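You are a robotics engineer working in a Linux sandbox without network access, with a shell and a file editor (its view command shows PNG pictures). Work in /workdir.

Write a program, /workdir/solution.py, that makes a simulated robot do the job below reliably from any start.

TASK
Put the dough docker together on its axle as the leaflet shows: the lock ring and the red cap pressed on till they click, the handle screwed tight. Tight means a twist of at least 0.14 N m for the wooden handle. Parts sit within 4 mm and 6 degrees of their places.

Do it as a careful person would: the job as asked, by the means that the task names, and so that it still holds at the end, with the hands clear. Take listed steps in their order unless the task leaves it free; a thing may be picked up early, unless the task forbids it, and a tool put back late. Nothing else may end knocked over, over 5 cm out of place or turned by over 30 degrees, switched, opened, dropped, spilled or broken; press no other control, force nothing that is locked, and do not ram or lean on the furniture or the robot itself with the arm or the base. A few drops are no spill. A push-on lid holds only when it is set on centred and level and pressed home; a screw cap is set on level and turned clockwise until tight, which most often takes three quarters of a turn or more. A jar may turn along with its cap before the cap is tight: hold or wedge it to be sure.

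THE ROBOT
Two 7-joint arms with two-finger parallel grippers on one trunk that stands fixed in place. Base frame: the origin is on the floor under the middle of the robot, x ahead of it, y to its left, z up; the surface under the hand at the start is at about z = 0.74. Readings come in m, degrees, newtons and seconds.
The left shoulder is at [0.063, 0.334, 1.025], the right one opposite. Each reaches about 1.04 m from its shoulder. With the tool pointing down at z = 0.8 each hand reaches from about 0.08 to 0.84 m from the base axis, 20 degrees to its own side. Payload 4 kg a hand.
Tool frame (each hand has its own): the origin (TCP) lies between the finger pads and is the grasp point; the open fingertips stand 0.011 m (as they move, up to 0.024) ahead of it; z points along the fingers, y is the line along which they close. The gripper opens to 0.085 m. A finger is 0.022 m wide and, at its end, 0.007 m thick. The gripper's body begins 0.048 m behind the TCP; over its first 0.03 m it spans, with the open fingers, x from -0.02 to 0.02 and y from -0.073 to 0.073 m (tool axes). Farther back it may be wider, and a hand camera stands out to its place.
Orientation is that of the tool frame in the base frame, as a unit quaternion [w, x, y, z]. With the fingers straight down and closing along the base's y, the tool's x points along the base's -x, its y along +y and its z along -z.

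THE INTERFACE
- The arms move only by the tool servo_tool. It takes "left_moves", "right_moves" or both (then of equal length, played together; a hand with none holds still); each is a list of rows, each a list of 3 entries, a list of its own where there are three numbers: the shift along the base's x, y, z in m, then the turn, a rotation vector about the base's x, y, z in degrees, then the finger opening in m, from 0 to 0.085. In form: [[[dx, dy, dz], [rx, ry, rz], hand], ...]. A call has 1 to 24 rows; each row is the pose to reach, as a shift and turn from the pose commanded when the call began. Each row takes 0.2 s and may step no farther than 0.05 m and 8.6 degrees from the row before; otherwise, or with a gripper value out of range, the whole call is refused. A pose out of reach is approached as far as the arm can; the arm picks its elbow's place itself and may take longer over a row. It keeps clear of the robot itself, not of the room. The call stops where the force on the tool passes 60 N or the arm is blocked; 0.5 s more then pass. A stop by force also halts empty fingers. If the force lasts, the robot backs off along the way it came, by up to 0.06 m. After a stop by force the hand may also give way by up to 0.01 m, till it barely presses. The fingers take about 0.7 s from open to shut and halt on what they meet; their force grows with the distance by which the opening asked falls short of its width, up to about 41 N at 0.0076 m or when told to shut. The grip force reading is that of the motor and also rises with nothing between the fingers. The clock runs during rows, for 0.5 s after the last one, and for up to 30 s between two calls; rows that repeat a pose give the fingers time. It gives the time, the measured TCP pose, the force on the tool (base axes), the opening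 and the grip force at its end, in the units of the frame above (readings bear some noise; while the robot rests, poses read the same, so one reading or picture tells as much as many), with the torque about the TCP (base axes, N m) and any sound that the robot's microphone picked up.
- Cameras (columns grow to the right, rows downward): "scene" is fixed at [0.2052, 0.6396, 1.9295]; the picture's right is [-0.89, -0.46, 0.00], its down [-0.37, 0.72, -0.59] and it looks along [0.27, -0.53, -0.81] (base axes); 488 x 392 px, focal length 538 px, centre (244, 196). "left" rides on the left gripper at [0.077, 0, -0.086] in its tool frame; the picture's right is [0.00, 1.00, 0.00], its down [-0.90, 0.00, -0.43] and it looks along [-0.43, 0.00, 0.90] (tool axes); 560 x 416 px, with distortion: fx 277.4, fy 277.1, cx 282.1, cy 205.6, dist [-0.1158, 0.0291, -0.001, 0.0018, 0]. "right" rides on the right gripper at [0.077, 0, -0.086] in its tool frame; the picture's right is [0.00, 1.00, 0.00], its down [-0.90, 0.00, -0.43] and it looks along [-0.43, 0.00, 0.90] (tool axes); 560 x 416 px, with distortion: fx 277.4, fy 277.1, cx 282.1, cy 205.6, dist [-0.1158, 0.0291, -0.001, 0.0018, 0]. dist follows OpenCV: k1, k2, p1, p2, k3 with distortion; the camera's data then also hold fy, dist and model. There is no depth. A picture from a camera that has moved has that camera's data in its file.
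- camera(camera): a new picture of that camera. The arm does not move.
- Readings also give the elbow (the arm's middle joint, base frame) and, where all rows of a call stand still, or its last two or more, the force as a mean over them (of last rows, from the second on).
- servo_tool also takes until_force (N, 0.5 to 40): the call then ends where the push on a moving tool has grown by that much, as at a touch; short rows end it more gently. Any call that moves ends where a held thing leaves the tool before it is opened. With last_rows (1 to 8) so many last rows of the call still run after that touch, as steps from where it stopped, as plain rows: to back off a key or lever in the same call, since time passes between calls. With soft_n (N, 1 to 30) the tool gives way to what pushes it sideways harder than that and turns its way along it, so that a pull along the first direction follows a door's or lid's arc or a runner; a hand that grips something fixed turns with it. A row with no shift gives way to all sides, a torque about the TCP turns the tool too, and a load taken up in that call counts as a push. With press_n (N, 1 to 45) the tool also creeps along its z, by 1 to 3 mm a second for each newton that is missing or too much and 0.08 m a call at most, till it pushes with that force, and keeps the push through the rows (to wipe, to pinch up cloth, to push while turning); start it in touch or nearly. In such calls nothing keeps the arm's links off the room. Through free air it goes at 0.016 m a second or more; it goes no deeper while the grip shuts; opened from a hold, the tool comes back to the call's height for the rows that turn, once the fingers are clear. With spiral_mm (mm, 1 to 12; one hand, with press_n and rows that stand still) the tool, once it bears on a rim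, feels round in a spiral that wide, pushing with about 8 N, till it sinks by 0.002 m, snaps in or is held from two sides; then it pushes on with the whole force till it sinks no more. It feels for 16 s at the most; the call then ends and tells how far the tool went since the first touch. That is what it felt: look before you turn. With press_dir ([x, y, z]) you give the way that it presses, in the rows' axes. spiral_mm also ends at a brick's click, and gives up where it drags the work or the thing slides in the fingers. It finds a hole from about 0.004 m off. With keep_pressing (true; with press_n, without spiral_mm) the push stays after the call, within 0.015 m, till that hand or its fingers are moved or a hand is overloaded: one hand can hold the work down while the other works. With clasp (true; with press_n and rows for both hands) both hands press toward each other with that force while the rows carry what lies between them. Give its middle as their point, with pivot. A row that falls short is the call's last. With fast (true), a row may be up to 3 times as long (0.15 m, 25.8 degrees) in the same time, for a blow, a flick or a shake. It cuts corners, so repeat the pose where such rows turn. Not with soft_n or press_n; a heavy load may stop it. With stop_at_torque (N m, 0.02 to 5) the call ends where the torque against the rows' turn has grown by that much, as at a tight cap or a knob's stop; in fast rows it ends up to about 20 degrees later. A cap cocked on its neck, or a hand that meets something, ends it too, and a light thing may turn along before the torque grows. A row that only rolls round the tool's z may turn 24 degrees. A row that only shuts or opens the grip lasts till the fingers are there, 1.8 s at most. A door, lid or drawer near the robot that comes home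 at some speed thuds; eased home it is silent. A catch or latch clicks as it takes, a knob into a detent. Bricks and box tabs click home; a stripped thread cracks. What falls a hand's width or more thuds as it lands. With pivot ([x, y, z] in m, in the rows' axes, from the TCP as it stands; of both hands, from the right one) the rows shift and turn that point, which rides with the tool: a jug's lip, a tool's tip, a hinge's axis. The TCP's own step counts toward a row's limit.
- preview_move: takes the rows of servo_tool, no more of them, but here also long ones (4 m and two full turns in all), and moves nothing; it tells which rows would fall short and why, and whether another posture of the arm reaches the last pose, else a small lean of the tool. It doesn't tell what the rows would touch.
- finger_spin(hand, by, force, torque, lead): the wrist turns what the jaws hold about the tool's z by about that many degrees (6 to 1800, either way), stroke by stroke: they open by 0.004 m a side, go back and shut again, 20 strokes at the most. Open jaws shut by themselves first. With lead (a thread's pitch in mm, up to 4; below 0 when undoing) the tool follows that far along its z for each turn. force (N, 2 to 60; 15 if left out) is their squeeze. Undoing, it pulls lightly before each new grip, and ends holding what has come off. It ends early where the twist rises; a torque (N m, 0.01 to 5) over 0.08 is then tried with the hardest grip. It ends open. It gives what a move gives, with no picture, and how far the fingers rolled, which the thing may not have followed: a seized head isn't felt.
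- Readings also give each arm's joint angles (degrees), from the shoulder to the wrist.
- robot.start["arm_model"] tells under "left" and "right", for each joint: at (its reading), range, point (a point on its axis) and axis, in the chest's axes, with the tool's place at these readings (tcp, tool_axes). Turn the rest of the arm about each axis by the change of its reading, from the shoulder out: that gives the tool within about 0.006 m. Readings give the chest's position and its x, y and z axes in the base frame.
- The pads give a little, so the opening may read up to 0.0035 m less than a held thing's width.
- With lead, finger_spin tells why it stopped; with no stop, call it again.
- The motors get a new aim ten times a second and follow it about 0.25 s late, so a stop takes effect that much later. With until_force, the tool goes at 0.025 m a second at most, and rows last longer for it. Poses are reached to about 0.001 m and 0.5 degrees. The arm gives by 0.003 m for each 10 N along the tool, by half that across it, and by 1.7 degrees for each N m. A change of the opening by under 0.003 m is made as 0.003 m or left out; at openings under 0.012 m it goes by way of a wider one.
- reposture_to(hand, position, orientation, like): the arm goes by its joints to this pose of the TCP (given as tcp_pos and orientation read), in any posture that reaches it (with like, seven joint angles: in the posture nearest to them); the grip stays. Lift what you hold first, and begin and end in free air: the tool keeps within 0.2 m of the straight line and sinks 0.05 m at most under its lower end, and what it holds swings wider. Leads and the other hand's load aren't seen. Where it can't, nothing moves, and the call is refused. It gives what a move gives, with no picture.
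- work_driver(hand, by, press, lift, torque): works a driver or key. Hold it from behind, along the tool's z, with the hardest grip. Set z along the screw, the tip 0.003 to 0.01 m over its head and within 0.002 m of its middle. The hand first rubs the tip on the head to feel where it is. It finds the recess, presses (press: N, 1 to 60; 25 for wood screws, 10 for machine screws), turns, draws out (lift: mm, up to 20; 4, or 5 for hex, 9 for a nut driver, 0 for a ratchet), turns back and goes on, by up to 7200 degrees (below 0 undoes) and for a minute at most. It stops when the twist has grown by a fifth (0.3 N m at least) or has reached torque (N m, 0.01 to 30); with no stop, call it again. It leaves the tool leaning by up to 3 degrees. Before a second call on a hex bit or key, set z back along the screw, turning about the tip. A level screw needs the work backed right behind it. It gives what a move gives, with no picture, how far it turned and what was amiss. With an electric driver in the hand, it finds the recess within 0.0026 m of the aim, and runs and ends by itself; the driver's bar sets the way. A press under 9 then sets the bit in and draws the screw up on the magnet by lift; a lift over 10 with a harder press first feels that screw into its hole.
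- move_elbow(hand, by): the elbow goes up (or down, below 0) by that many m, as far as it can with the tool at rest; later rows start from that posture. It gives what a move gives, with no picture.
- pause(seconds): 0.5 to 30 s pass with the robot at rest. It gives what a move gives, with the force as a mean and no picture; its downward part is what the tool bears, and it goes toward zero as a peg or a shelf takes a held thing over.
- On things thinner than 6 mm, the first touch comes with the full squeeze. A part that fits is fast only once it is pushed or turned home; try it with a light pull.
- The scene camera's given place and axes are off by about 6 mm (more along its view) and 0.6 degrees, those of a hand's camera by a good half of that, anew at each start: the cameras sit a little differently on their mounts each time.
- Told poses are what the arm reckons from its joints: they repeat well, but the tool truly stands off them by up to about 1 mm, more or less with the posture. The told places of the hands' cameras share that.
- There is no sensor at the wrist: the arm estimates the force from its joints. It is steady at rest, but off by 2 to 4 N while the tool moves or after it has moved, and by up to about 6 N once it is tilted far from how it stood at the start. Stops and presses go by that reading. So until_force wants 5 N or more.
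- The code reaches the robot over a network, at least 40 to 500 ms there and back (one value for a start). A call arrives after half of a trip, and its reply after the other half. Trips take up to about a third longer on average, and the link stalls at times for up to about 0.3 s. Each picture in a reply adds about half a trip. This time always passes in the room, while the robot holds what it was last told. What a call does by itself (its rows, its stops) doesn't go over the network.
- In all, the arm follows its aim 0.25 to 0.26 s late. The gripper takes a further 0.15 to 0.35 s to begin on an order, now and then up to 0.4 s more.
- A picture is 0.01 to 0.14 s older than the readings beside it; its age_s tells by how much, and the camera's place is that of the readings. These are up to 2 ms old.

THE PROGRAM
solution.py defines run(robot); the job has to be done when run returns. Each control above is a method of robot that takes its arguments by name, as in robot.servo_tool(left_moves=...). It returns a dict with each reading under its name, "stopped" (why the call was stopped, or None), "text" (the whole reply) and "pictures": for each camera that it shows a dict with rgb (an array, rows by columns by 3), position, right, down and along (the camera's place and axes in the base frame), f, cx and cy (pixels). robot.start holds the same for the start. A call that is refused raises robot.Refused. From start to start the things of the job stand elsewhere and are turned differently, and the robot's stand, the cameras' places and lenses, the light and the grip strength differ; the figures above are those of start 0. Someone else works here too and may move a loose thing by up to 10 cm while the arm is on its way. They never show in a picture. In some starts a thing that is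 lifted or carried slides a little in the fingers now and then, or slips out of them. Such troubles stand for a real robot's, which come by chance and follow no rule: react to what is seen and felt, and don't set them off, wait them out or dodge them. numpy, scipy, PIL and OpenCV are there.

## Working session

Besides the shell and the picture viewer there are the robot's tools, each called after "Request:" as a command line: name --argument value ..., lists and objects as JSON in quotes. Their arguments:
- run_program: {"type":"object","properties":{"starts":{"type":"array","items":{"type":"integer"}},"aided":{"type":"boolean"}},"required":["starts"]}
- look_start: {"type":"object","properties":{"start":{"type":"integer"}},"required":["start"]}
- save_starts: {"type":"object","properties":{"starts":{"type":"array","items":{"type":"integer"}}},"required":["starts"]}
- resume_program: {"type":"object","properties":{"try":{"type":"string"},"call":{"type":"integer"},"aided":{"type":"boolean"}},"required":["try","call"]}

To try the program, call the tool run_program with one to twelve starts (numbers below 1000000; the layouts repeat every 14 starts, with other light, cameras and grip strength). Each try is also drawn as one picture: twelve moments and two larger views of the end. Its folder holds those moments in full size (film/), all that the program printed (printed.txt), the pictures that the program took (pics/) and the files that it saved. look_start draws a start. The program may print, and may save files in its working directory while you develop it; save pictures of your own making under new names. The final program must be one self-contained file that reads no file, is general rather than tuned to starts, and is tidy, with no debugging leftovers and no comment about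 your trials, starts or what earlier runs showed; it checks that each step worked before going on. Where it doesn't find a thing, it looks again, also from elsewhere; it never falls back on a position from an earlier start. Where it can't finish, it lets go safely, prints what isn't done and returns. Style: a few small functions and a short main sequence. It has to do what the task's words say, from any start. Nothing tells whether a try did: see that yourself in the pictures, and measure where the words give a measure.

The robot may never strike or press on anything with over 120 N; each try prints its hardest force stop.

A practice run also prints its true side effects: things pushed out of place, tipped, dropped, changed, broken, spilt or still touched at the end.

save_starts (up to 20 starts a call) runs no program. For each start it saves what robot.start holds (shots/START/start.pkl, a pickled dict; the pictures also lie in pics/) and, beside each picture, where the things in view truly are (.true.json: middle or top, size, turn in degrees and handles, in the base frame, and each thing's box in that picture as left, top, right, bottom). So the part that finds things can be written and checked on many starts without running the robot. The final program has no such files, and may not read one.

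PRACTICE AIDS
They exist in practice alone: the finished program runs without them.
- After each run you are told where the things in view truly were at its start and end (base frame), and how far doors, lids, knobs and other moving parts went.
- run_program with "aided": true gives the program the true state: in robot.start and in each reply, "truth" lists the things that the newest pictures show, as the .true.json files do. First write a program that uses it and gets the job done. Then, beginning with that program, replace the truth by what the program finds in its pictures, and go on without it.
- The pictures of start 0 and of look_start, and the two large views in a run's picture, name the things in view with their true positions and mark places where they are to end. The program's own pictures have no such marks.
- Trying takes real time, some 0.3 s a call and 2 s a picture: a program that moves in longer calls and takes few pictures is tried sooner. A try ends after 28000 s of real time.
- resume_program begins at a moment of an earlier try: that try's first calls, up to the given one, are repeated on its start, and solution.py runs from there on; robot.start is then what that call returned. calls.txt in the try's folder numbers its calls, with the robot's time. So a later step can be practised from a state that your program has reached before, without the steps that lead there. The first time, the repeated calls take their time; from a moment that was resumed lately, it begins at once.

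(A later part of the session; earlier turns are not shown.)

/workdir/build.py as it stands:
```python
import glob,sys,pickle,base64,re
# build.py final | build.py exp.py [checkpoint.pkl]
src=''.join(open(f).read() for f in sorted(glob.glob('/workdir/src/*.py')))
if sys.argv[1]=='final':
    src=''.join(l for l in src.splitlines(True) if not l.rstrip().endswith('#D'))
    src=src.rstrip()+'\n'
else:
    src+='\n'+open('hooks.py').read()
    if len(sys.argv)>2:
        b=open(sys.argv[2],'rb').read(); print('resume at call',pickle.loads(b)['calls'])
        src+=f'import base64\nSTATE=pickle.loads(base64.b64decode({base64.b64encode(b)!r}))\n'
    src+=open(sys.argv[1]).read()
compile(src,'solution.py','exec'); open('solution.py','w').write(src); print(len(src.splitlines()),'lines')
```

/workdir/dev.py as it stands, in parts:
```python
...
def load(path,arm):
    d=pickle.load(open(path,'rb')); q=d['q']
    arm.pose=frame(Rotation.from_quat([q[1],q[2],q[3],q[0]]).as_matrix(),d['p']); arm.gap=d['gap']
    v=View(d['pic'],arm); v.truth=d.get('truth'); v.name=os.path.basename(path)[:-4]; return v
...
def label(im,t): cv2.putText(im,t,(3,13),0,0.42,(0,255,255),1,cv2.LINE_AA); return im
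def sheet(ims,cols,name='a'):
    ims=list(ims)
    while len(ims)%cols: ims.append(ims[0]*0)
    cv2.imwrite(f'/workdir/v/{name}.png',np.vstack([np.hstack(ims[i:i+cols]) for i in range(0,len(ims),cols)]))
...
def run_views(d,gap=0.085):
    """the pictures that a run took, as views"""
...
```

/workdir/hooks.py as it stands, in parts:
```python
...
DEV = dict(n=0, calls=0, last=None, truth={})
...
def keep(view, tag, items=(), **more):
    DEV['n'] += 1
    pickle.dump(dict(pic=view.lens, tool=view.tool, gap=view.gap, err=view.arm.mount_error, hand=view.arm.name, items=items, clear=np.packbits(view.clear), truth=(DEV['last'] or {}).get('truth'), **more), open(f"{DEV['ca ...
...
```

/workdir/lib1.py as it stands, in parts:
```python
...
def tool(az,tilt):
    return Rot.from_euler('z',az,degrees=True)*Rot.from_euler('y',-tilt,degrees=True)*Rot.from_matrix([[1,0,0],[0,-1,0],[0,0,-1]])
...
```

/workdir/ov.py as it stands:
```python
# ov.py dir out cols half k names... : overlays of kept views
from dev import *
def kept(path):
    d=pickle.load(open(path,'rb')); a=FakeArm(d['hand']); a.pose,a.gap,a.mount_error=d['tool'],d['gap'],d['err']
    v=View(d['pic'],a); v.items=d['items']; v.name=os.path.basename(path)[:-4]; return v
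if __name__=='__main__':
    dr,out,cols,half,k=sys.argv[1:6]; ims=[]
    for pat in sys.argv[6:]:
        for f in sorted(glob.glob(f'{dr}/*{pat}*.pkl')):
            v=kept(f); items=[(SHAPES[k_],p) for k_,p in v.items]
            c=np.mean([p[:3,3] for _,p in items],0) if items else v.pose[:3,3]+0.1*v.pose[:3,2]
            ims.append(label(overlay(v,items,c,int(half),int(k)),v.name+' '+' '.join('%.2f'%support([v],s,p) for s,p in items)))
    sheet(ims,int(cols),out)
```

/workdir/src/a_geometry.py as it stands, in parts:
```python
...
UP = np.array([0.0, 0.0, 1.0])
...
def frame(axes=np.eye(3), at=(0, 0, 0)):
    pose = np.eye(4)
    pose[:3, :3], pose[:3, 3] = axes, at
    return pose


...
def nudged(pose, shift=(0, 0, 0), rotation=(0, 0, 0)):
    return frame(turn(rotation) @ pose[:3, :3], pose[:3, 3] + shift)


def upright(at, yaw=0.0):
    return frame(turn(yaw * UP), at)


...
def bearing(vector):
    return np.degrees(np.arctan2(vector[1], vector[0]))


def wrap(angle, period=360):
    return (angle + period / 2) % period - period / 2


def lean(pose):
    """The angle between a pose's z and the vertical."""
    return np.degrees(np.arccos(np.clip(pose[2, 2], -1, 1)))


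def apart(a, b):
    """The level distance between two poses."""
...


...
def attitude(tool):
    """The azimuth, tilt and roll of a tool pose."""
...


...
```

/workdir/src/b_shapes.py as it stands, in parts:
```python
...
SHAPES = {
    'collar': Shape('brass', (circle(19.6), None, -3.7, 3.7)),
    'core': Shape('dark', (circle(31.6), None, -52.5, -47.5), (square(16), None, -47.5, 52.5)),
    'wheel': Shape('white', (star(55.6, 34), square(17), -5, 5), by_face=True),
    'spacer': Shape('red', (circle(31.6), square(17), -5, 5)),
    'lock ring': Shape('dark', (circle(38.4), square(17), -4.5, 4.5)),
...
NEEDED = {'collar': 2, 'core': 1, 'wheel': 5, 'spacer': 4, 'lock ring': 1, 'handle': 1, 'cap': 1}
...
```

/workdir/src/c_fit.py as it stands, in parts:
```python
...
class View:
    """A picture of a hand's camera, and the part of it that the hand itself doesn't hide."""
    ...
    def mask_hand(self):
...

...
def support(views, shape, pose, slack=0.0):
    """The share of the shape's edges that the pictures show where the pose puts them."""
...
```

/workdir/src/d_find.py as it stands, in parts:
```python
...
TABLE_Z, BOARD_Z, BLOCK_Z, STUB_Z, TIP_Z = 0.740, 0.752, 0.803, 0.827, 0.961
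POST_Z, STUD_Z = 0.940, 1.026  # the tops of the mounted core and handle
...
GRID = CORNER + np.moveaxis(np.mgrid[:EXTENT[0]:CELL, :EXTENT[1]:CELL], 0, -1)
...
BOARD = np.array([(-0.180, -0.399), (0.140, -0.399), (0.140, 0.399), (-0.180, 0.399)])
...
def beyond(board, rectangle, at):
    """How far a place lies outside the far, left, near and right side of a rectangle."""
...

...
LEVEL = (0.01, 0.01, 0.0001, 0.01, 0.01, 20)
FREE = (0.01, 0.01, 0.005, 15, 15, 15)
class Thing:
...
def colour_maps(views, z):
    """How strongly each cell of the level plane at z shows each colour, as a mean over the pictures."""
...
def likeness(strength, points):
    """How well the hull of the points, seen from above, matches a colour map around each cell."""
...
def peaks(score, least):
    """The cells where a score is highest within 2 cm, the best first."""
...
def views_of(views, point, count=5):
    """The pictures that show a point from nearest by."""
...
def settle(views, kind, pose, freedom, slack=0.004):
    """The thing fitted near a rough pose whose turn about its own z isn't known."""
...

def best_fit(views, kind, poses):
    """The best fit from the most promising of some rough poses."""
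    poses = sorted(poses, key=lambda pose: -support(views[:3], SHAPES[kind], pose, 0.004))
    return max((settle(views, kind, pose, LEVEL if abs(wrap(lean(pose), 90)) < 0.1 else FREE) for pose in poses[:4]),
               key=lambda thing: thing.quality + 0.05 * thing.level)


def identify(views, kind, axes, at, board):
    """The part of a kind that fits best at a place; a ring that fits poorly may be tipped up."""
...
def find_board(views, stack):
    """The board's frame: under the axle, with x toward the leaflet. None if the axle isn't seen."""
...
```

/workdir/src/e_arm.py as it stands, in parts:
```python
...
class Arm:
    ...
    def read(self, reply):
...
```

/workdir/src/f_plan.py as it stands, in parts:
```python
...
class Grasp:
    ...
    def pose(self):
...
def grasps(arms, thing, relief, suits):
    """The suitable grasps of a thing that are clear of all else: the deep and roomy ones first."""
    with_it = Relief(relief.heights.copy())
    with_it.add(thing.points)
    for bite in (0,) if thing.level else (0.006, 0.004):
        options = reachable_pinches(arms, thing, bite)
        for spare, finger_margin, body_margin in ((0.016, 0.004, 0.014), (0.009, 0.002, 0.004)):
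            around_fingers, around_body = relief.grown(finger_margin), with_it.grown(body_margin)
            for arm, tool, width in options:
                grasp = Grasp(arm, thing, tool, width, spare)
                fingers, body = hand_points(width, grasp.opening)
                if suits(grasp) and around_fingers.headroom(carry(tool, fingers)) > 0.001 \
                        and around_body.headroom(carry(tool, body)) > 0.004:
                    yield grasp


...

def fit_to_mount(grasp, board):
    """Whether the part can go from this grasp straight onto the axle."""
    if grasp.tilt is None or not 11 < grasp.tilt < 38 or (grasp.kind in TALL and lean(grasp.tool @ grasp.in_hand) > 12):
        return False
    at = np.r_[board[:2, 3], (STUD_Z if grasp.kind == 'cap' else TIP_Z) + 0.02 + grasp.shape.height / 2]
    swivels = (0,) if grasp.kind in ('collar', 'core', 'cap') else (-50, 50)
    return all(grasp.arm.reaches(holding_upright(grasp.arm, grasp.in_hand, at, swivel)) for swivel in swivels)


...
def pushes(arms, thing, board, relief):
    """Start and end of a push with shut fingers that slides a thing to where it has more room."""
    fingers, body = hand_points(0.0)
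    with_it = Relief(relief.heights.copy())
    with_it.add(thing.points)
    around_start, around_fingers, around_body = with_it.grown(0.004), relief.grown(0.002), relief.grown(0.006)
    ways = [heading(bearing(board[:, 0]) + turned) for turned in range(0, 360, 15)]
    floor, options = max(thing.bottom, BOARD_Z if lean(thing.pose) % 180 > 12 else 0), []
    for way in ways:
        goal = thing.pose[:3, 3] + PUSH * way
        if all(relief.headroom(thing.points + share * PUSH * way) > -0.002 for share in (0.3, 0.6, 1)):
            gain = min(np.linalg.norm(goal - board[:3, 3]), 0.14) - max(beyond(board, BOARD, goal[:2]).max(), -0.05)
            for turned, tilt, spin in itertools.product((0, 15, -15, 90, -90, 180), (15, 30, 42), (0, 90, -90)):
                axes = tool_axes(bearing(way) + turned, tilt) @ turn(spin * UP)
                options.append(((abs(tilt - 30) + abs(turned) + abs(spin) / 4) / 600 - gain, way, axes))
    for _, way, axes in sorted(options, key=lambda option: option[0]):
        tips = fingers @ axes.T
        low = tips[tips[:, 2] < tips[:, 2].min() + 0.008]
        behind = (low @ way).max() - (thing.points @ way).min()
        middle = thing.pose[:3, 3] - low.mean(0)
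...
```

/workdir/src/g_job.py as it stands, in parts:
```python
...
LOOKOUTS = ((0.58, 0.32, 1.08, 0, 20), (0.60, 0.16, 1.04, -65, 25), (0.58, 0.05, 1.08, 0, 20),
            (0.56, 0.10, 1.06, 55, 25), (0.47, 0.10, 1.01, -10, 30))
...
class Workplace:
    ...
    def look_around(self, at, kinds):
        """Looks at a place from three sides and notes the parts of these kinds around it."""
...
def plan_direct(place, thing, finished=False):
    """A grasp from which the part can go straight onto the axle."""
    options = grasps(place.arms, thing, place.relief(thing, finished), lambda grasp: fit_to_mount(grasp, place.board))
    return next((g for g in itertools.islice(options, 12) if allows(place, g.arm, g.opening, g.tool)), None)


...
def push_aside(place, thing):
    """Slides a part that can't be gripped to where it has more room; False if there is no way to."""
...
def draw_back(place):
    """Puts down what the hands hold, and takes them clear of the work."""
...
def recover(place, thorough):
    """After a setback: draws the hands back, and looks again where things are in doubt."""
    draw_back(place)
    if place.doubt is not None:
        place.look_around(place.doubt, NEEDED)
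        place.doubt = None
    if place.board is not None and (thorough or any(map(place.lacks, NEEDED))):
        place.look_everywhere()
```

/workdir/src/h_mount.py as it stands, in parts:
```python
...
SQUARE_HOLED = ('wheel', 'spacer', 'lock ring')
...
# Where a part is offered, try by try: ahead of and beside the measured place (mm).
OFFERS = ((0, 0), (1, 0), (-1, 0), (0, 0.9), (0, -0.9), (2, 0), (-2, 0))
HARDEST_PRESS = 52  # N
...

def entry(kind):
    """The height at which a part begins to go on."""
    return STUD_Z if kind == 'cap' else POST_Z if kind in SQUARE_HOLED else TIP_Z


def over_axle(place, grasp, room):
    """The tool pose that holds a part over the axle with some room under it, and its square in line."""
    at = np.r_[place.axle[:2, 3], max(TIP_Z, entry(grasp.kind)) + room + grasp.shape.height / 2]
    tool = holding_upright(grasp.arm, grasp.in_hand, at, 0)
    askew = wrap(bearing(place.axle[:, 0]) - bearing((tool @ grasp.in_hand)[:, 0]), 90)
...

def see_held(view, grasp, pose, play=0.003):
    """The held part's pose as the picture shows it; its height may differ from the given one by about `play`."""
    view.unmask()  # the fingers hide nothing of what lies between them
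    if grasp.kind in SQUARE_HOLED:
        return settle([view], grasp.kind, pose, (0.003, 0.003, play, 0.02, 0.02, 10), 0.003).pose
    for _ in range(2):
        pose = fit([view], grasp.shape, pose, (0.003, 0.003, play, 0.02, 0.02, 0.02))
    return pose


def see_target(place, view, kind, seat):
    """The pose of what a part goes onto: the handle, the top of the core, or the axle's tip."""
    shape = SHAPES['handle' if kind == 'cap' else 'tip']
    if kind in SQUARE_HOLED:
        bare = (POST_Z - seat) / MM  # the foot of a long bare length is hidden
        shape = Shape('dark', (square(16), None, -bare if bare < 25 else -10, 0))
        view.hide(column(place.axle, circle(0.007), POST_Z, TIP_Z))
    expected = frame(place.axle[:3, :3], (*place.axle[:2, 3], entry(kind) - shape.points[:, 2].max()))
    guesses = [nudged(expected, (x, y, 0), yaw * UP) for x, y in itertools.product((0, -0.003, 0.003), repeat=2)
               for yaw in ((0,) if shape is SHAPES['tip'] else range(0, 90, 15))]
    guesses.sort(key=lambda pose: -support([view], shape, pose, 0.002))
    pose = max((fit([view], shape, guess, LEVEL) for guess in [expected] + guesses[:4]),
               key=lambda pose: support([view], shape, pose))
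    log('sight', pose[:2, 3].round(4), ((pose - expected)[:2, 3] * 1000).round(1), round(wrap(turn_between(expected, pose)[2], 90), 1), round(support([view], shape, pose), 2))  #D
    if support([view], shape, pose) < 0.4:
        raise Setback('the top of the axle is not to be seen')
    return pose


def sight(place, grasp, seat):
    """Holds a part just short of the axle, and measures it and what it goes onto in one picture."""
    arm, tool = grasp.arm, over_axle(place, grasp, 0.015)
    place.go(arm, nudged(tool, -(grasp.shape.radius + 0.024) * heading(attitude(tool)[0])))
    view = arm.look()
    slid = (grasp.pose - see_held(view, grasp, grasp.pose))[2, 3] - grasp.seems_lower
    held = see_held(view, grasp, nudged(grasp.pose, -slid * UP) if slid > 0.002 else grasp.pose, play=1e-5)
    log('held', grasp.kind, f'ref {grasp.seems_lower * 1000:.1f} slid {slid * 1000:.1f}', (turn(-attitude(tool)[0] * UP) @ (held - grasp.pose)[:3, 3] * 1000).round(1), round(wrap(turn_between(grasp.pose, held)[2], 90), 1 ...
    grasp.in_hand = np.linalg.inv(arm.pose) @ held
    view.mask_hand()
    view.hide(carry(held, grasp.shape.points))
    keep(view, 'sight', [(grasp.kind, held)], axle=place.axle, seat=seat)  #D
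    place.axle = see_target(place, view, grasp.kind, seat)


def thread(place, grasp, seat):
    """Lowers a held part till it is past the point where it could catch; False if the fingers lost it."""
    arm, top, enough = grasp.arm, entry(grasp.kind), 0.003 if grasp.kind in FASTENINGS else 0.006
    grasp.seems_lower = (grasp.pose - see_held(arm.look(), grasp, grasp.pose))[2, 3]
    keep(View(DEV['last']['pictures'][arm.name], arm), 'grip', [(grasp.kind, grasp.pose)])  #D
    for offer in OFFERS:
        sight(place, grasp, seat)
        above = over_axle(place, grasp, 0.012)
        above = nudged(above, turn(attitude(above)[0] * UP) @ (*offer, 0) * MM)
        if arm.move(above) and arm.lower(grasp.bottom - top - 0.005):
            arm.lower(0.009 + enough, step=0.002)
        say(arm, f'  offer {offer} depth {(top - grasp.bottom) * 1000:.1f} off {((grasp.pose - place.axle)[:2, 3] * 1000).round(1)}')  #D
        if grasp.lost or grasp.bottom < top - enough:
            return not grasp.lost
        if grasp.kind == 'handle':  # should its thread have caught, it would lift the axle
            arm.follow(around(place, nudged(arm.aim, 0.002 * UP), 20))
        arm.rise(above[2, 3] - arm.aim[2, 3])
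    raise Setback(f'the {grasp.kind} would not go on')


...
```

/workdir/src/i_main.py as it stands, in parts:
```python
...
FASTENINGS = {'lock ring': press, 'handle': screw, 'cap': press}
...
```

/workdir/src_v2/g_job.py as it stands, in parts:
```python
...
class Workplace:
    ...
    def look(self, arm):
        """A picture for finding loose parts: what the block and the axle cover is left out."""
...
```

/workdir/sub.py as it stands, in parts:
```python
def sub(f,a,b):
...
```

```bash
cd /workdir && for d in runs/01[6-9]* runs/02*; do grep -h -A3 "held cap" $d/printed.txt | grep offer | cut -c1-70 | sed "s|^|$d |"; done; cat > tb.py <<'EOF'
from ov import *
import dev
st=pickle.load(open('runs/021_start34/cp_s12.pkl','rb'))
V=[v for v in run_views('runs/021_start34',0.03) if 397<int(v.name[:-1])<=420]
print([v.name for v in V])
for v in V: v.arm.mount_error=st['arms'][v.arm.name=='right'][3]
for v in V: v.mask_hand()
stack=[Thing(*t) for t in st['stack']]
marks = stack[::-1] + [Thing('stub', upright(STUB_Z * UP)), Thing('tip', upright(TIP_Z * UP))]
widest, topmost = max(marks, key=lambda mark: mark.shape.radius), max(marks, key=lambda mark: mark.top)
print(widest.kind,widest.top,topmost.kind)
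strength = colour_maps(V, widest.top - 0.006)[widest.shape.colour]
for cell in peaks(likeness(strength, widest.shape.points), 0.03)[:12]:
    near = views_of(V, np.r_[GRID[cell], widest.top]); s=f'{GRID[cell]} {len(near)}'
    if near:
        low = settle(near, widest.kind, upright((*GRID[cell], widest.pose[2, 3])), LEVEL)
        high = settle(near, topmost.kind, upright((*low.pose[:2, 3], topmost.pose[2, 3])), LEVEL, 0.003)
        s+=f' {low.pose[:2,3]} {low.quality:.2f} {high.quality:.2f}'
    print(s)
sheet([label(cv2.resize(v.lens['rgb'][...,::-1],None,fx=.6,fy=.6),v.name) for v in V],5)
EOF
python3 tb.py
```

```text
runs/019_start1 [482]   offer (0, 0) depth 6.0 off [-0.1  0.5] r t 1017.2 z 1.0492 err
runs/020_start30 [721]   offer (0, 0) depth 7.0 off [-0.1  0.1] l t 1254.8 z 1.0485 err
runs/020_start32 [474]   offer (0, 0) depth 6.7 off [-0.1 -0.5] r t 1013.6 z 1.0498 err
runs/021_start28 [483]   offer (0, 0) depth 1.8 off [-0.  -0.2] r t 927.8 z 1.0534 err 
runs/021_start28 [489]   offer (1, 0) depth 1.9 off [0.7 0.3] r t 935.0 z 1.0533 err [-
runs/021_start28 [495]   offer (-1, 0) depth 6.5 off [-0.9 -0.1] r t 942.1 z 1.0487 err
runs/021_start30 [515]   offer (0, 0) depth 6.4 off [ 0.3 -0.4] l t 973.8 z 1.0503 err 
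runs/021_start38 [491]   offer (0, 0) depth 1.7 off [ 0.4 -0.2] r t 944.2 z 1.0542 err 
runs/021_start38 [497]   offer (1, 0) depth 1.9 off [1.  0.4] r t 951.8 z 1.0540 err [ 
runs/021_start38 [503]   offer (-1, 0) depth 6.1 off [-0.6 -0.6] r t 959.3 z 1.0498 err
['403r', '405r', '407r']
wheel 0.93 tip
[ 0.444 -0.218] 0
[ 0.468 -0.344] 1 [ 0.4663 -0.3459] 0.05 0.00
[ 0.516 -0.296] 1 [ 0.5146 -0.2952] 0.04 0.00
[ 0.448 -0.158] 0
[ 0.496 -0.24 ] 1 [ 0.496 -0.238] 0.05 0.12
[ 0.414 -0.378] 0
[ 0.414 -0.27 ] 2 [ 0.4148 -0.2708] 0.05 0.02
[ 0.392 -0.196] 0
```

View /workdir/v/a.png

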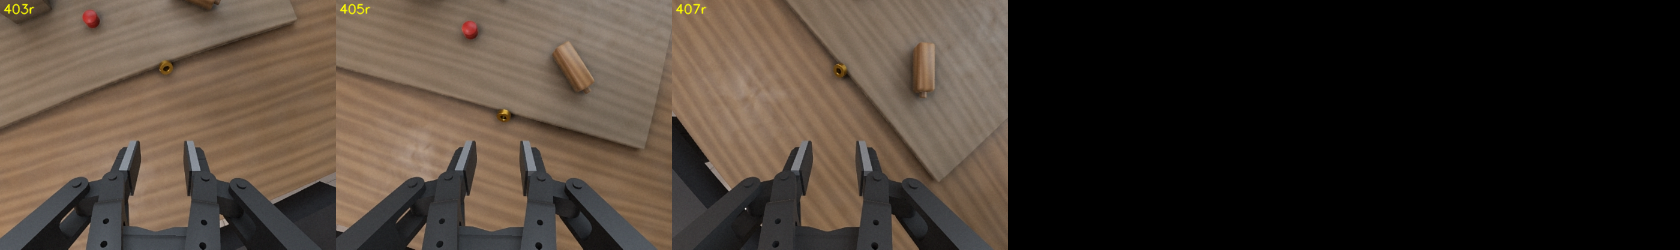

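```bash
cd /workdir && sed -i "s/if 397<int(v.name\[:-1\])<=420\]/if 407<int(v.name[:-1])][:10]/" tb.py && python3 tb.py
```

```text
['425r', '435r', '437r', '439r', '444l', '446l', '448l', '450l', '452l', '456r']
wheel 0.93 tip
[0.484 0.516] 1 [0.4868 0.5121] 0.12 0.04
[0.884 0.134] 1 [0.8856 0.1298] 0.05 0.00
[0.504 0.622] 0
[0.704 0.458] 1 [0.7023 0.4568] 0.09 0.02
[ 0.774 -0.292] 1 [ 0.7752 -0.2935] 0.14 0.00
[0.468 0.428] 1 [0.4726 0.4306] 0.11 0.00
[0.706 0.604] 0
[0.776 0.458] 1 [0.7768 0.4581] 0.03 0.00
[0.474 0.382] 1 [0.475  0.3832] 0.11 0.23
[0.784 0.594] 0
[0.598 0.62 ] 0
[0.38  0.638] 0
```

View /workdir/v/a.png

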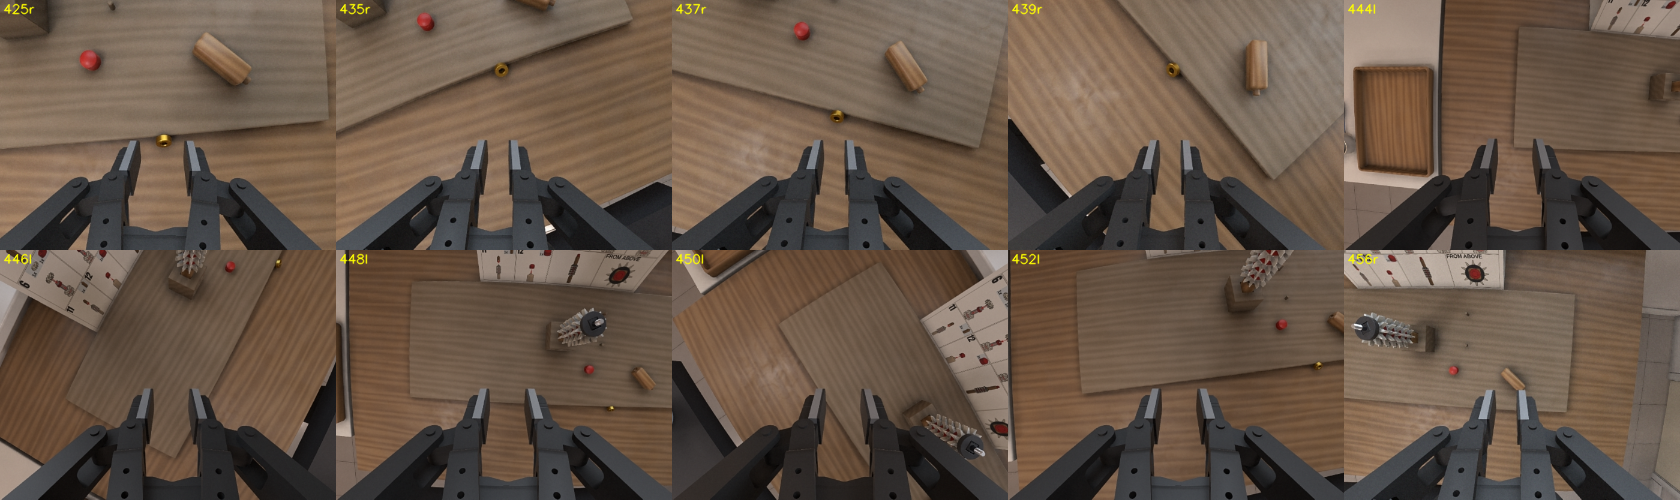

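```bash
cd /workdir && python3 - <<'EOF'
from sub import sub
sub('d_find.py',"""    marks = stack[::-1] + [Thing('stub', upright(STUB_Z * UP)), Thing('tip', upright(TIP_Z * UP))]
    widest, topmost = max(marks, key=lambda mark: mark.shape.radius), max(marks, key=lambda mark: mark.top)
    strength, found = colour_maps(views, widest.top - 0.006)[widest.shape.colour], []
    for cell in peaks(likeness(strength, widest.shape.points), 0.03):
        near = views_of(views, np.r_[GRID[cell], widest.top])
        if len(near) > 2 and len(found) < 6:
            low = settle(near, widest.kind, upright((*GRID[cell], widest.pose[2, 3])), LEVEL)
""","""    last = stack[-1] if stack else Thing('stub', upright(STUB_Z * UP))
    topmost = last if last.top > TIP_Z else Thing('tip', upright(TIP_Z * UP))
    strength, found = colour_maps(views, last.top - 0.006)[last.shape.colour], []
    for cell in peaks(likeness(strength, last.shape.points), 0.03):
        near = views_of(views, np.r_[GRID[cell], last.top])
        if len(near) > (1 if stack else 2) and len(found) < 8:
            low = settle(near, last.kind, upright((*GRID[cell], last.pose[2, 3])), LEVEL)
""")
sub('d_find.py','''def best_fit(views, kind, poses):
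    """The best fit from the most promising of some rough poses."""
    poses = sorted(poses, key=lambda pose: -support(views[:3], SHAPES[kind], pose, 0.004))
    return max((settle(views, kind, pose, LEVEL if abs(wrap(lean(pose), 90)) < 0.1 else FREE) for pose in poses[:4]),
               key=lambda thing: thing.quality + 0.05 * thing.level)
''','''def best_fit(views, kind, poses):
    """The best fit from the most promising of some rough poses, set onto the surface that it all but touches."""
    poses = sorted(poses, key=lambda pose: -support(views[:3], SHAPES[kind], pose, 0.004))
    best = max((settle(views, kind, pose, LEVEL if abs(wrap(lean(pose), 90)) < 0.1 else FREE) for pose in poses[:4]),
               key=lambda thing: thing.quality + 0.05 * thing.level)
    drop = min(TABLE_Z - best.bottom, BOARD_Z - best.bottom, key=abs)
    return Thing(kind, nudged(best.pose, drop * UP), best.quality) if abs(drop) < 0.005 else best
''')
sub('g_job.py','''    """A grasp from which the part can go straight onto the axle."""
''','''    """A grasp from which the part can go straight onto the axle; a leaning one has to be laid flat first."""
    if not thing.level:
        return None
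''')
sub('f_plan.py',"else (0.006, 0.004):","else (0.006, 0.004, 0.002):")
sub('g_job.py','''    """After a setback: draws the hands back, and looks again where things are in doubt."""
    draw_back(place)
    if place.doubt is not None:
        place.look_around(place.doubt, NEEDED)
        place.doubt = None
''','''    """After a setback: draws the hands back and looks again; if thorough, also pushes a part that was missed."""
    draw_back(place)
    if place.doubt is not None:
        place.look_around(place.doubt, NEEDED)
        missed = [thing for thing in place.loose if apart(thing.pose, frame(at=place.doubt)) < 0.01]
        if thorough and missed and missed[0].quality > 0.6:
            push_aside(place, missed[0])
        place.doubt = None
''')
sub('f_plan.py',"- max(beyond(board, BOARD, goal[:2]).max(), -0.05)","+ min(abs(beyond(board, BOARD, goal[:2]).max()), 0.05)")
sub('f_plan.py',"BOARD_Z if lean(thing.pose) % 180 > 12 else 0), []","0 if thing.level else BOARD_Z), []")
# room and slide
sub('h_mount.py','''def entry(kind):
    """The height at which a part begins to go on."""
    return STUD_Z if kind == 'cap' else POST_Z if kind in SQUARE_HOLED else TIP_Z


def over_axle(place, grasp, room):
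    """The tool pose that holds a part over the axle with some room under it, and its square in line."""
    at = np.r_[place.axle[:2, 3], max(TIP_Z, entry(grasp.kind)) + room + grasp.shape.height / 2]
''','''def entry(kind):
    """The height at which a part begins to go on."""
    return STUD_Z if kind == 'cap' else POST_Z if kind in SQUARE_HOLED else TIP_Z


def over_axle(place, grasp):
    """The tool pose that holds a part over the axle, with its square in line."""
    at = poised(grasp.kind, place.axle)
''')
sub('h_mount.py',"over_axle(place, grasp, 0.015)","over_axle(place, grasp)")
sub('h_mount.py',"over_axle(place, grasp, 0.012)","over_axle(place, grasp)")
sub('f_plan.py','''def fit_to_mount(grasp, board):''','''def poised(kind, axle):
    """Where a part's middle is held before it goes on, with room for a slide in the fingers."""
    return np.r_[axle[:2, 3], (STUD_Z if kind == 'cap' else TIP_Z) + 0.013 + 0.58 * SHAPES[kind].height]


def fit_to_mount(grasp, board):''')
sub('f_plan.py',"""    at = np.r_[board[:2, 3], (STUD_Z if grasp.kind == 'cap' else TIP_Z) + 0.02 + grasp.shape.height / 2]
""","""    at = poised(grasp.kind, board) + 0.006 * UP
""")
sub('h_mount.py',"""    view = arm.look()
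    slid = (grasp.pose - see_held(view, grasp, grasp.pose))[2, 3] - grasp.seems_lower
""","""    view = arm.look()
    slid = sag(view, grasp) - grasp.seems_lower if grasp.kind in FASTENINGS else 0
""")
sub('h_mount.py',"""    grasp.seems_lower = (grasp.pose - see_held(arm.look(), grasp, grasp.pose))[2, 3]
    keep(View(DEV['last']['pictures'][arm.name], arm), 'grip', [(grasp.kind, grasp.pose)])  #D
""","""    if grasp.kind in FASTENINGS:  # these go on by so little that a slide in the fingers has to be known
        grasp.seems_lower = sag(arm.look(), grasp)
        keep(View(DEV['last']['pictures'][arm.name], arm), 'grip', [(grasp.kind, grasp.pose)])  #D
""")
sub('h_mount.py','''def see_target(''','''def sag(view, grasp):
    """How much lower the held part seems than where it was gripped."""
    return (grasp.pose - see_held(view, grasp, grasp.pose, play=0.003))[2, 3]


def see_target(''')
sub('h_mount.py',"pose, play=0.003):\n    \"\"\"The held","pose, play):\n    \"\"\"The held")
sub('h_mount.py',"OFFERS = ((0, 0), (1, 0), (-1, 0), (0, 0.9), (0, -0.9), (2, 0), (-2, 0))","OFFERS = ((0, 0), (-1, 0), (1, 0), (-0.5, 0.9), (-0.5, -0.9), (0.5, 0.9), (0.5, -0.9), (-2, 0), (2, 0))")
EOF
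cat > tb.py <<'EOF'
from ov import *
import re
from multiprocessing import Pool
def one(d):
    cv2.setNumThreads(1); out=[]
    L=open(d+'/printed.txt').read(); calls=[int(n) for n in re.findall(r'^\[(\d+)\] found.*',L,re.M)]
    V=run_views(d,0.05); G=[]
    for v in V:
        if any(np.abs(v.tool[:2,3]*(1,1 if v.arm.name=='left' else -1)-l[:2]).max()<0.03 and abs(attitude(v.tool)[1]-l[4])<1 and v.tool[2,3]>l[2]-0.01 for l in LOOKOUTS):
            if not G or int(v.name[:-1])-int(G[-1][-1].name[:-1])>8: G.append([])
            G[-1].append(v)
    cps=sorted((pickle.load(open(f,'rb')) for f in glob.glob(d+'/cp_s*.pkl')),key=lambda s:s['calls'])
    last=len(open(d+'/calls.txt').readlines())/int(V[-1].name[:-1])
    for g in [g for g in G if len(g)>6][:4]:
        st=([s for s in cps if s['calls']<int(g[0].name[:-1])*last] or cps[:1])[-1]
        for v in g: v.arm.mount_error=st['arms'][v.arm.name=='right'][3]
        for v in g: v.mask_hand()
        B=find_board(g,[Thing(*t) for t in st['stack']])
        out.append(f"{d} {g[0].name} {len(g)} stack {len(st['stack'])} "+(f"{((B-st['board'])[:2,3]*1000).round(1)} {bearing(B[:,0])-bearing(st['board'][:,0]):.1f}" if B is not None else 'NONE'))
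    return '\n'.join(out)
with Pool(2) as p:
    for r in p.imap(one,sorted(glob.glob('runs/02*'))): print(r)
EOF
python3 tb.py
```

```text
runs/020_start28 008l 10 stack 0 [0. 0.] 0.0
runs/020_start30 008l 10 stack 0 [ 0. -0.] 0.0
runs/020_start32 008l 10 stack 0 [0. 0.] 0.0
runs/020_start38 008l 10 stack 0 [0. 0.] 0.0
runs/020_start38 393l 10 stack 8 NONE
runs/021_start28 008l 10 stack 0 [0. 0.] 0.0
runs/021_start30 008l 10 stack 0 [0. 0.] 0.0
runs/021_start34 008l 10 stack 0 [0. 0.] 0.0
runs/021_start34 444l 10 stack 12 [1.2 0. ] 0.3
runs/021_start34 532l 10 stack 12 [1.6 0. ] 0.0
runs/021_start34 620l 10 stack 12 [1.9 0.1] 0.3
runs/021_start38 008l 10 stack 0 [ 0.7 -0. ] 0.0
```

```bash
cd /workdir && grep -n "checkpoint\|found" runs/020_start38/printed.txt | cut -c1-60 | tr '\n' ';' | cut -c1-1500; cat > tb2.py <<'EOF'
from ov import *
d='runs/020_start38'
V=[v for v in run_views(d,0.05) if 393<=int(v.name[:-1])][:10]
for n in (8,9,10):
    st=pickle.load(open(d+f'/cp_s{n}.pkl','rb'))
    for v in V: v.arm.mount_error=st['arms'][v.arm.name=='right'][3]
    for v in V: v.mask_hand()
    B=find_board(V,[Thing(*t) for t in st['stack']]); print(n, B is not None and ((B-st['board'])[:2,3]*1000, bearing(B[:,0])-bearing(st['board'][:,0])))
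EOF
python3 tb2.py; python3 build.py x0.py;  time python3 t9.py 0 1 2 3 4 5 6 7 8 9 10 11 12 13
```

```text
29:[114] checkpoint s0;53:[173] checkpoint s1;66:[202] checkpoint s2;77:[223] checkpoint s3;91:[253] checkpoint s4;100:[269] checkpoint s5;109:[286] checkpoint s6;124:[319] checkpoint s7;146:[387] checkpoint s8;174:[457] checkpoint s9;183:[474] checkpoint s10;194:[495] checkpoint s11;204:[513] checkpoint f12;
8 False
9 False
10 False
1581 lines
0 (33s): relay spacer lean 0, relay wheel lean 0, |, relay wheel lean 0, relay handle lean 0
1 (28s): relay spacer lean 0, |, relay handle lean 0
2 (34s): relay core lean 0, relay handle lean 90, |, PUSH spacer, relay spacer lean 0, relay wheel lean 0, relay handle lean 0
3 (24s): |, tight spacer, relay wheel lean 0, relay handle lean 0
4 (29s): relay handle lean 90, |, relay wheel lean 0, relay handle lean 0
5 (24s): relay handle lean 90, |, relay handle lean 0
6 (31s): relay spacer lean 0, relay handle lean 90, relay core lean 0, |, relay wheel lean 0, relay wheel lean 0, relay collar lean 0, relay handle lean 0
7 (26s): |, relay spacer lean 0, relay handle lean 0
8 (28s): relay wheel lean 0, |, relay wheel lean 0, relay spacer lean 0, relay wheel lean 0, relay collar lean 0, relay handle lean 0
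9 (26s): relay handle lean 90, |, relay lock ring lean 0, relay handle lean 0
10 (28s): PUSH spacer, relay handle lean 0, |
11 (25s): relay handle lean 0, |, relay wheel lean 0, relay lock ring lean 0
12 (27s): relay spacer lean 0, |, relay handle lean 90, relay handle lean 0
13 (30s): relay spacer lean 0, |, relay wheel lean 0, relay handle lean 0
real	3m19.213s
user	6m28.398s
sys	0m2.401s
```

```bash
cd /workdir && cat > tb2.py <<'EOF'
from ov import *
d='runs/020_start38'
V=[v for v in run_views(d,0.05) if 393<=int(v.name[:-1])][:10]
for n in (7,8):
    st=pickle.load(open(d+f'/cp_s{n}.pkl','rb'))
    for v in V: v.arm.mount_error=st['arms'][v.arm.name=='right'][3]
    for v in V: v.mask_hand()
    B=find_board(V,[Thing(*t) for t in st['stack']]); print(n, B is not None and ((B-st['board'])[:2,3]*1000, bearing(B[:,0])-bearing(st['board'][:,0])))
sheet([label(cv2.resize(v.lens['rgb'][...,::-1],None,fx=.6,fy=.6),v.name) for v in V],5)
EOF
python3 tb2.py
```

```text
7 (array([-18.2556,  -2.4492]), np.float64(-0.49999999999999956))
8 False
```

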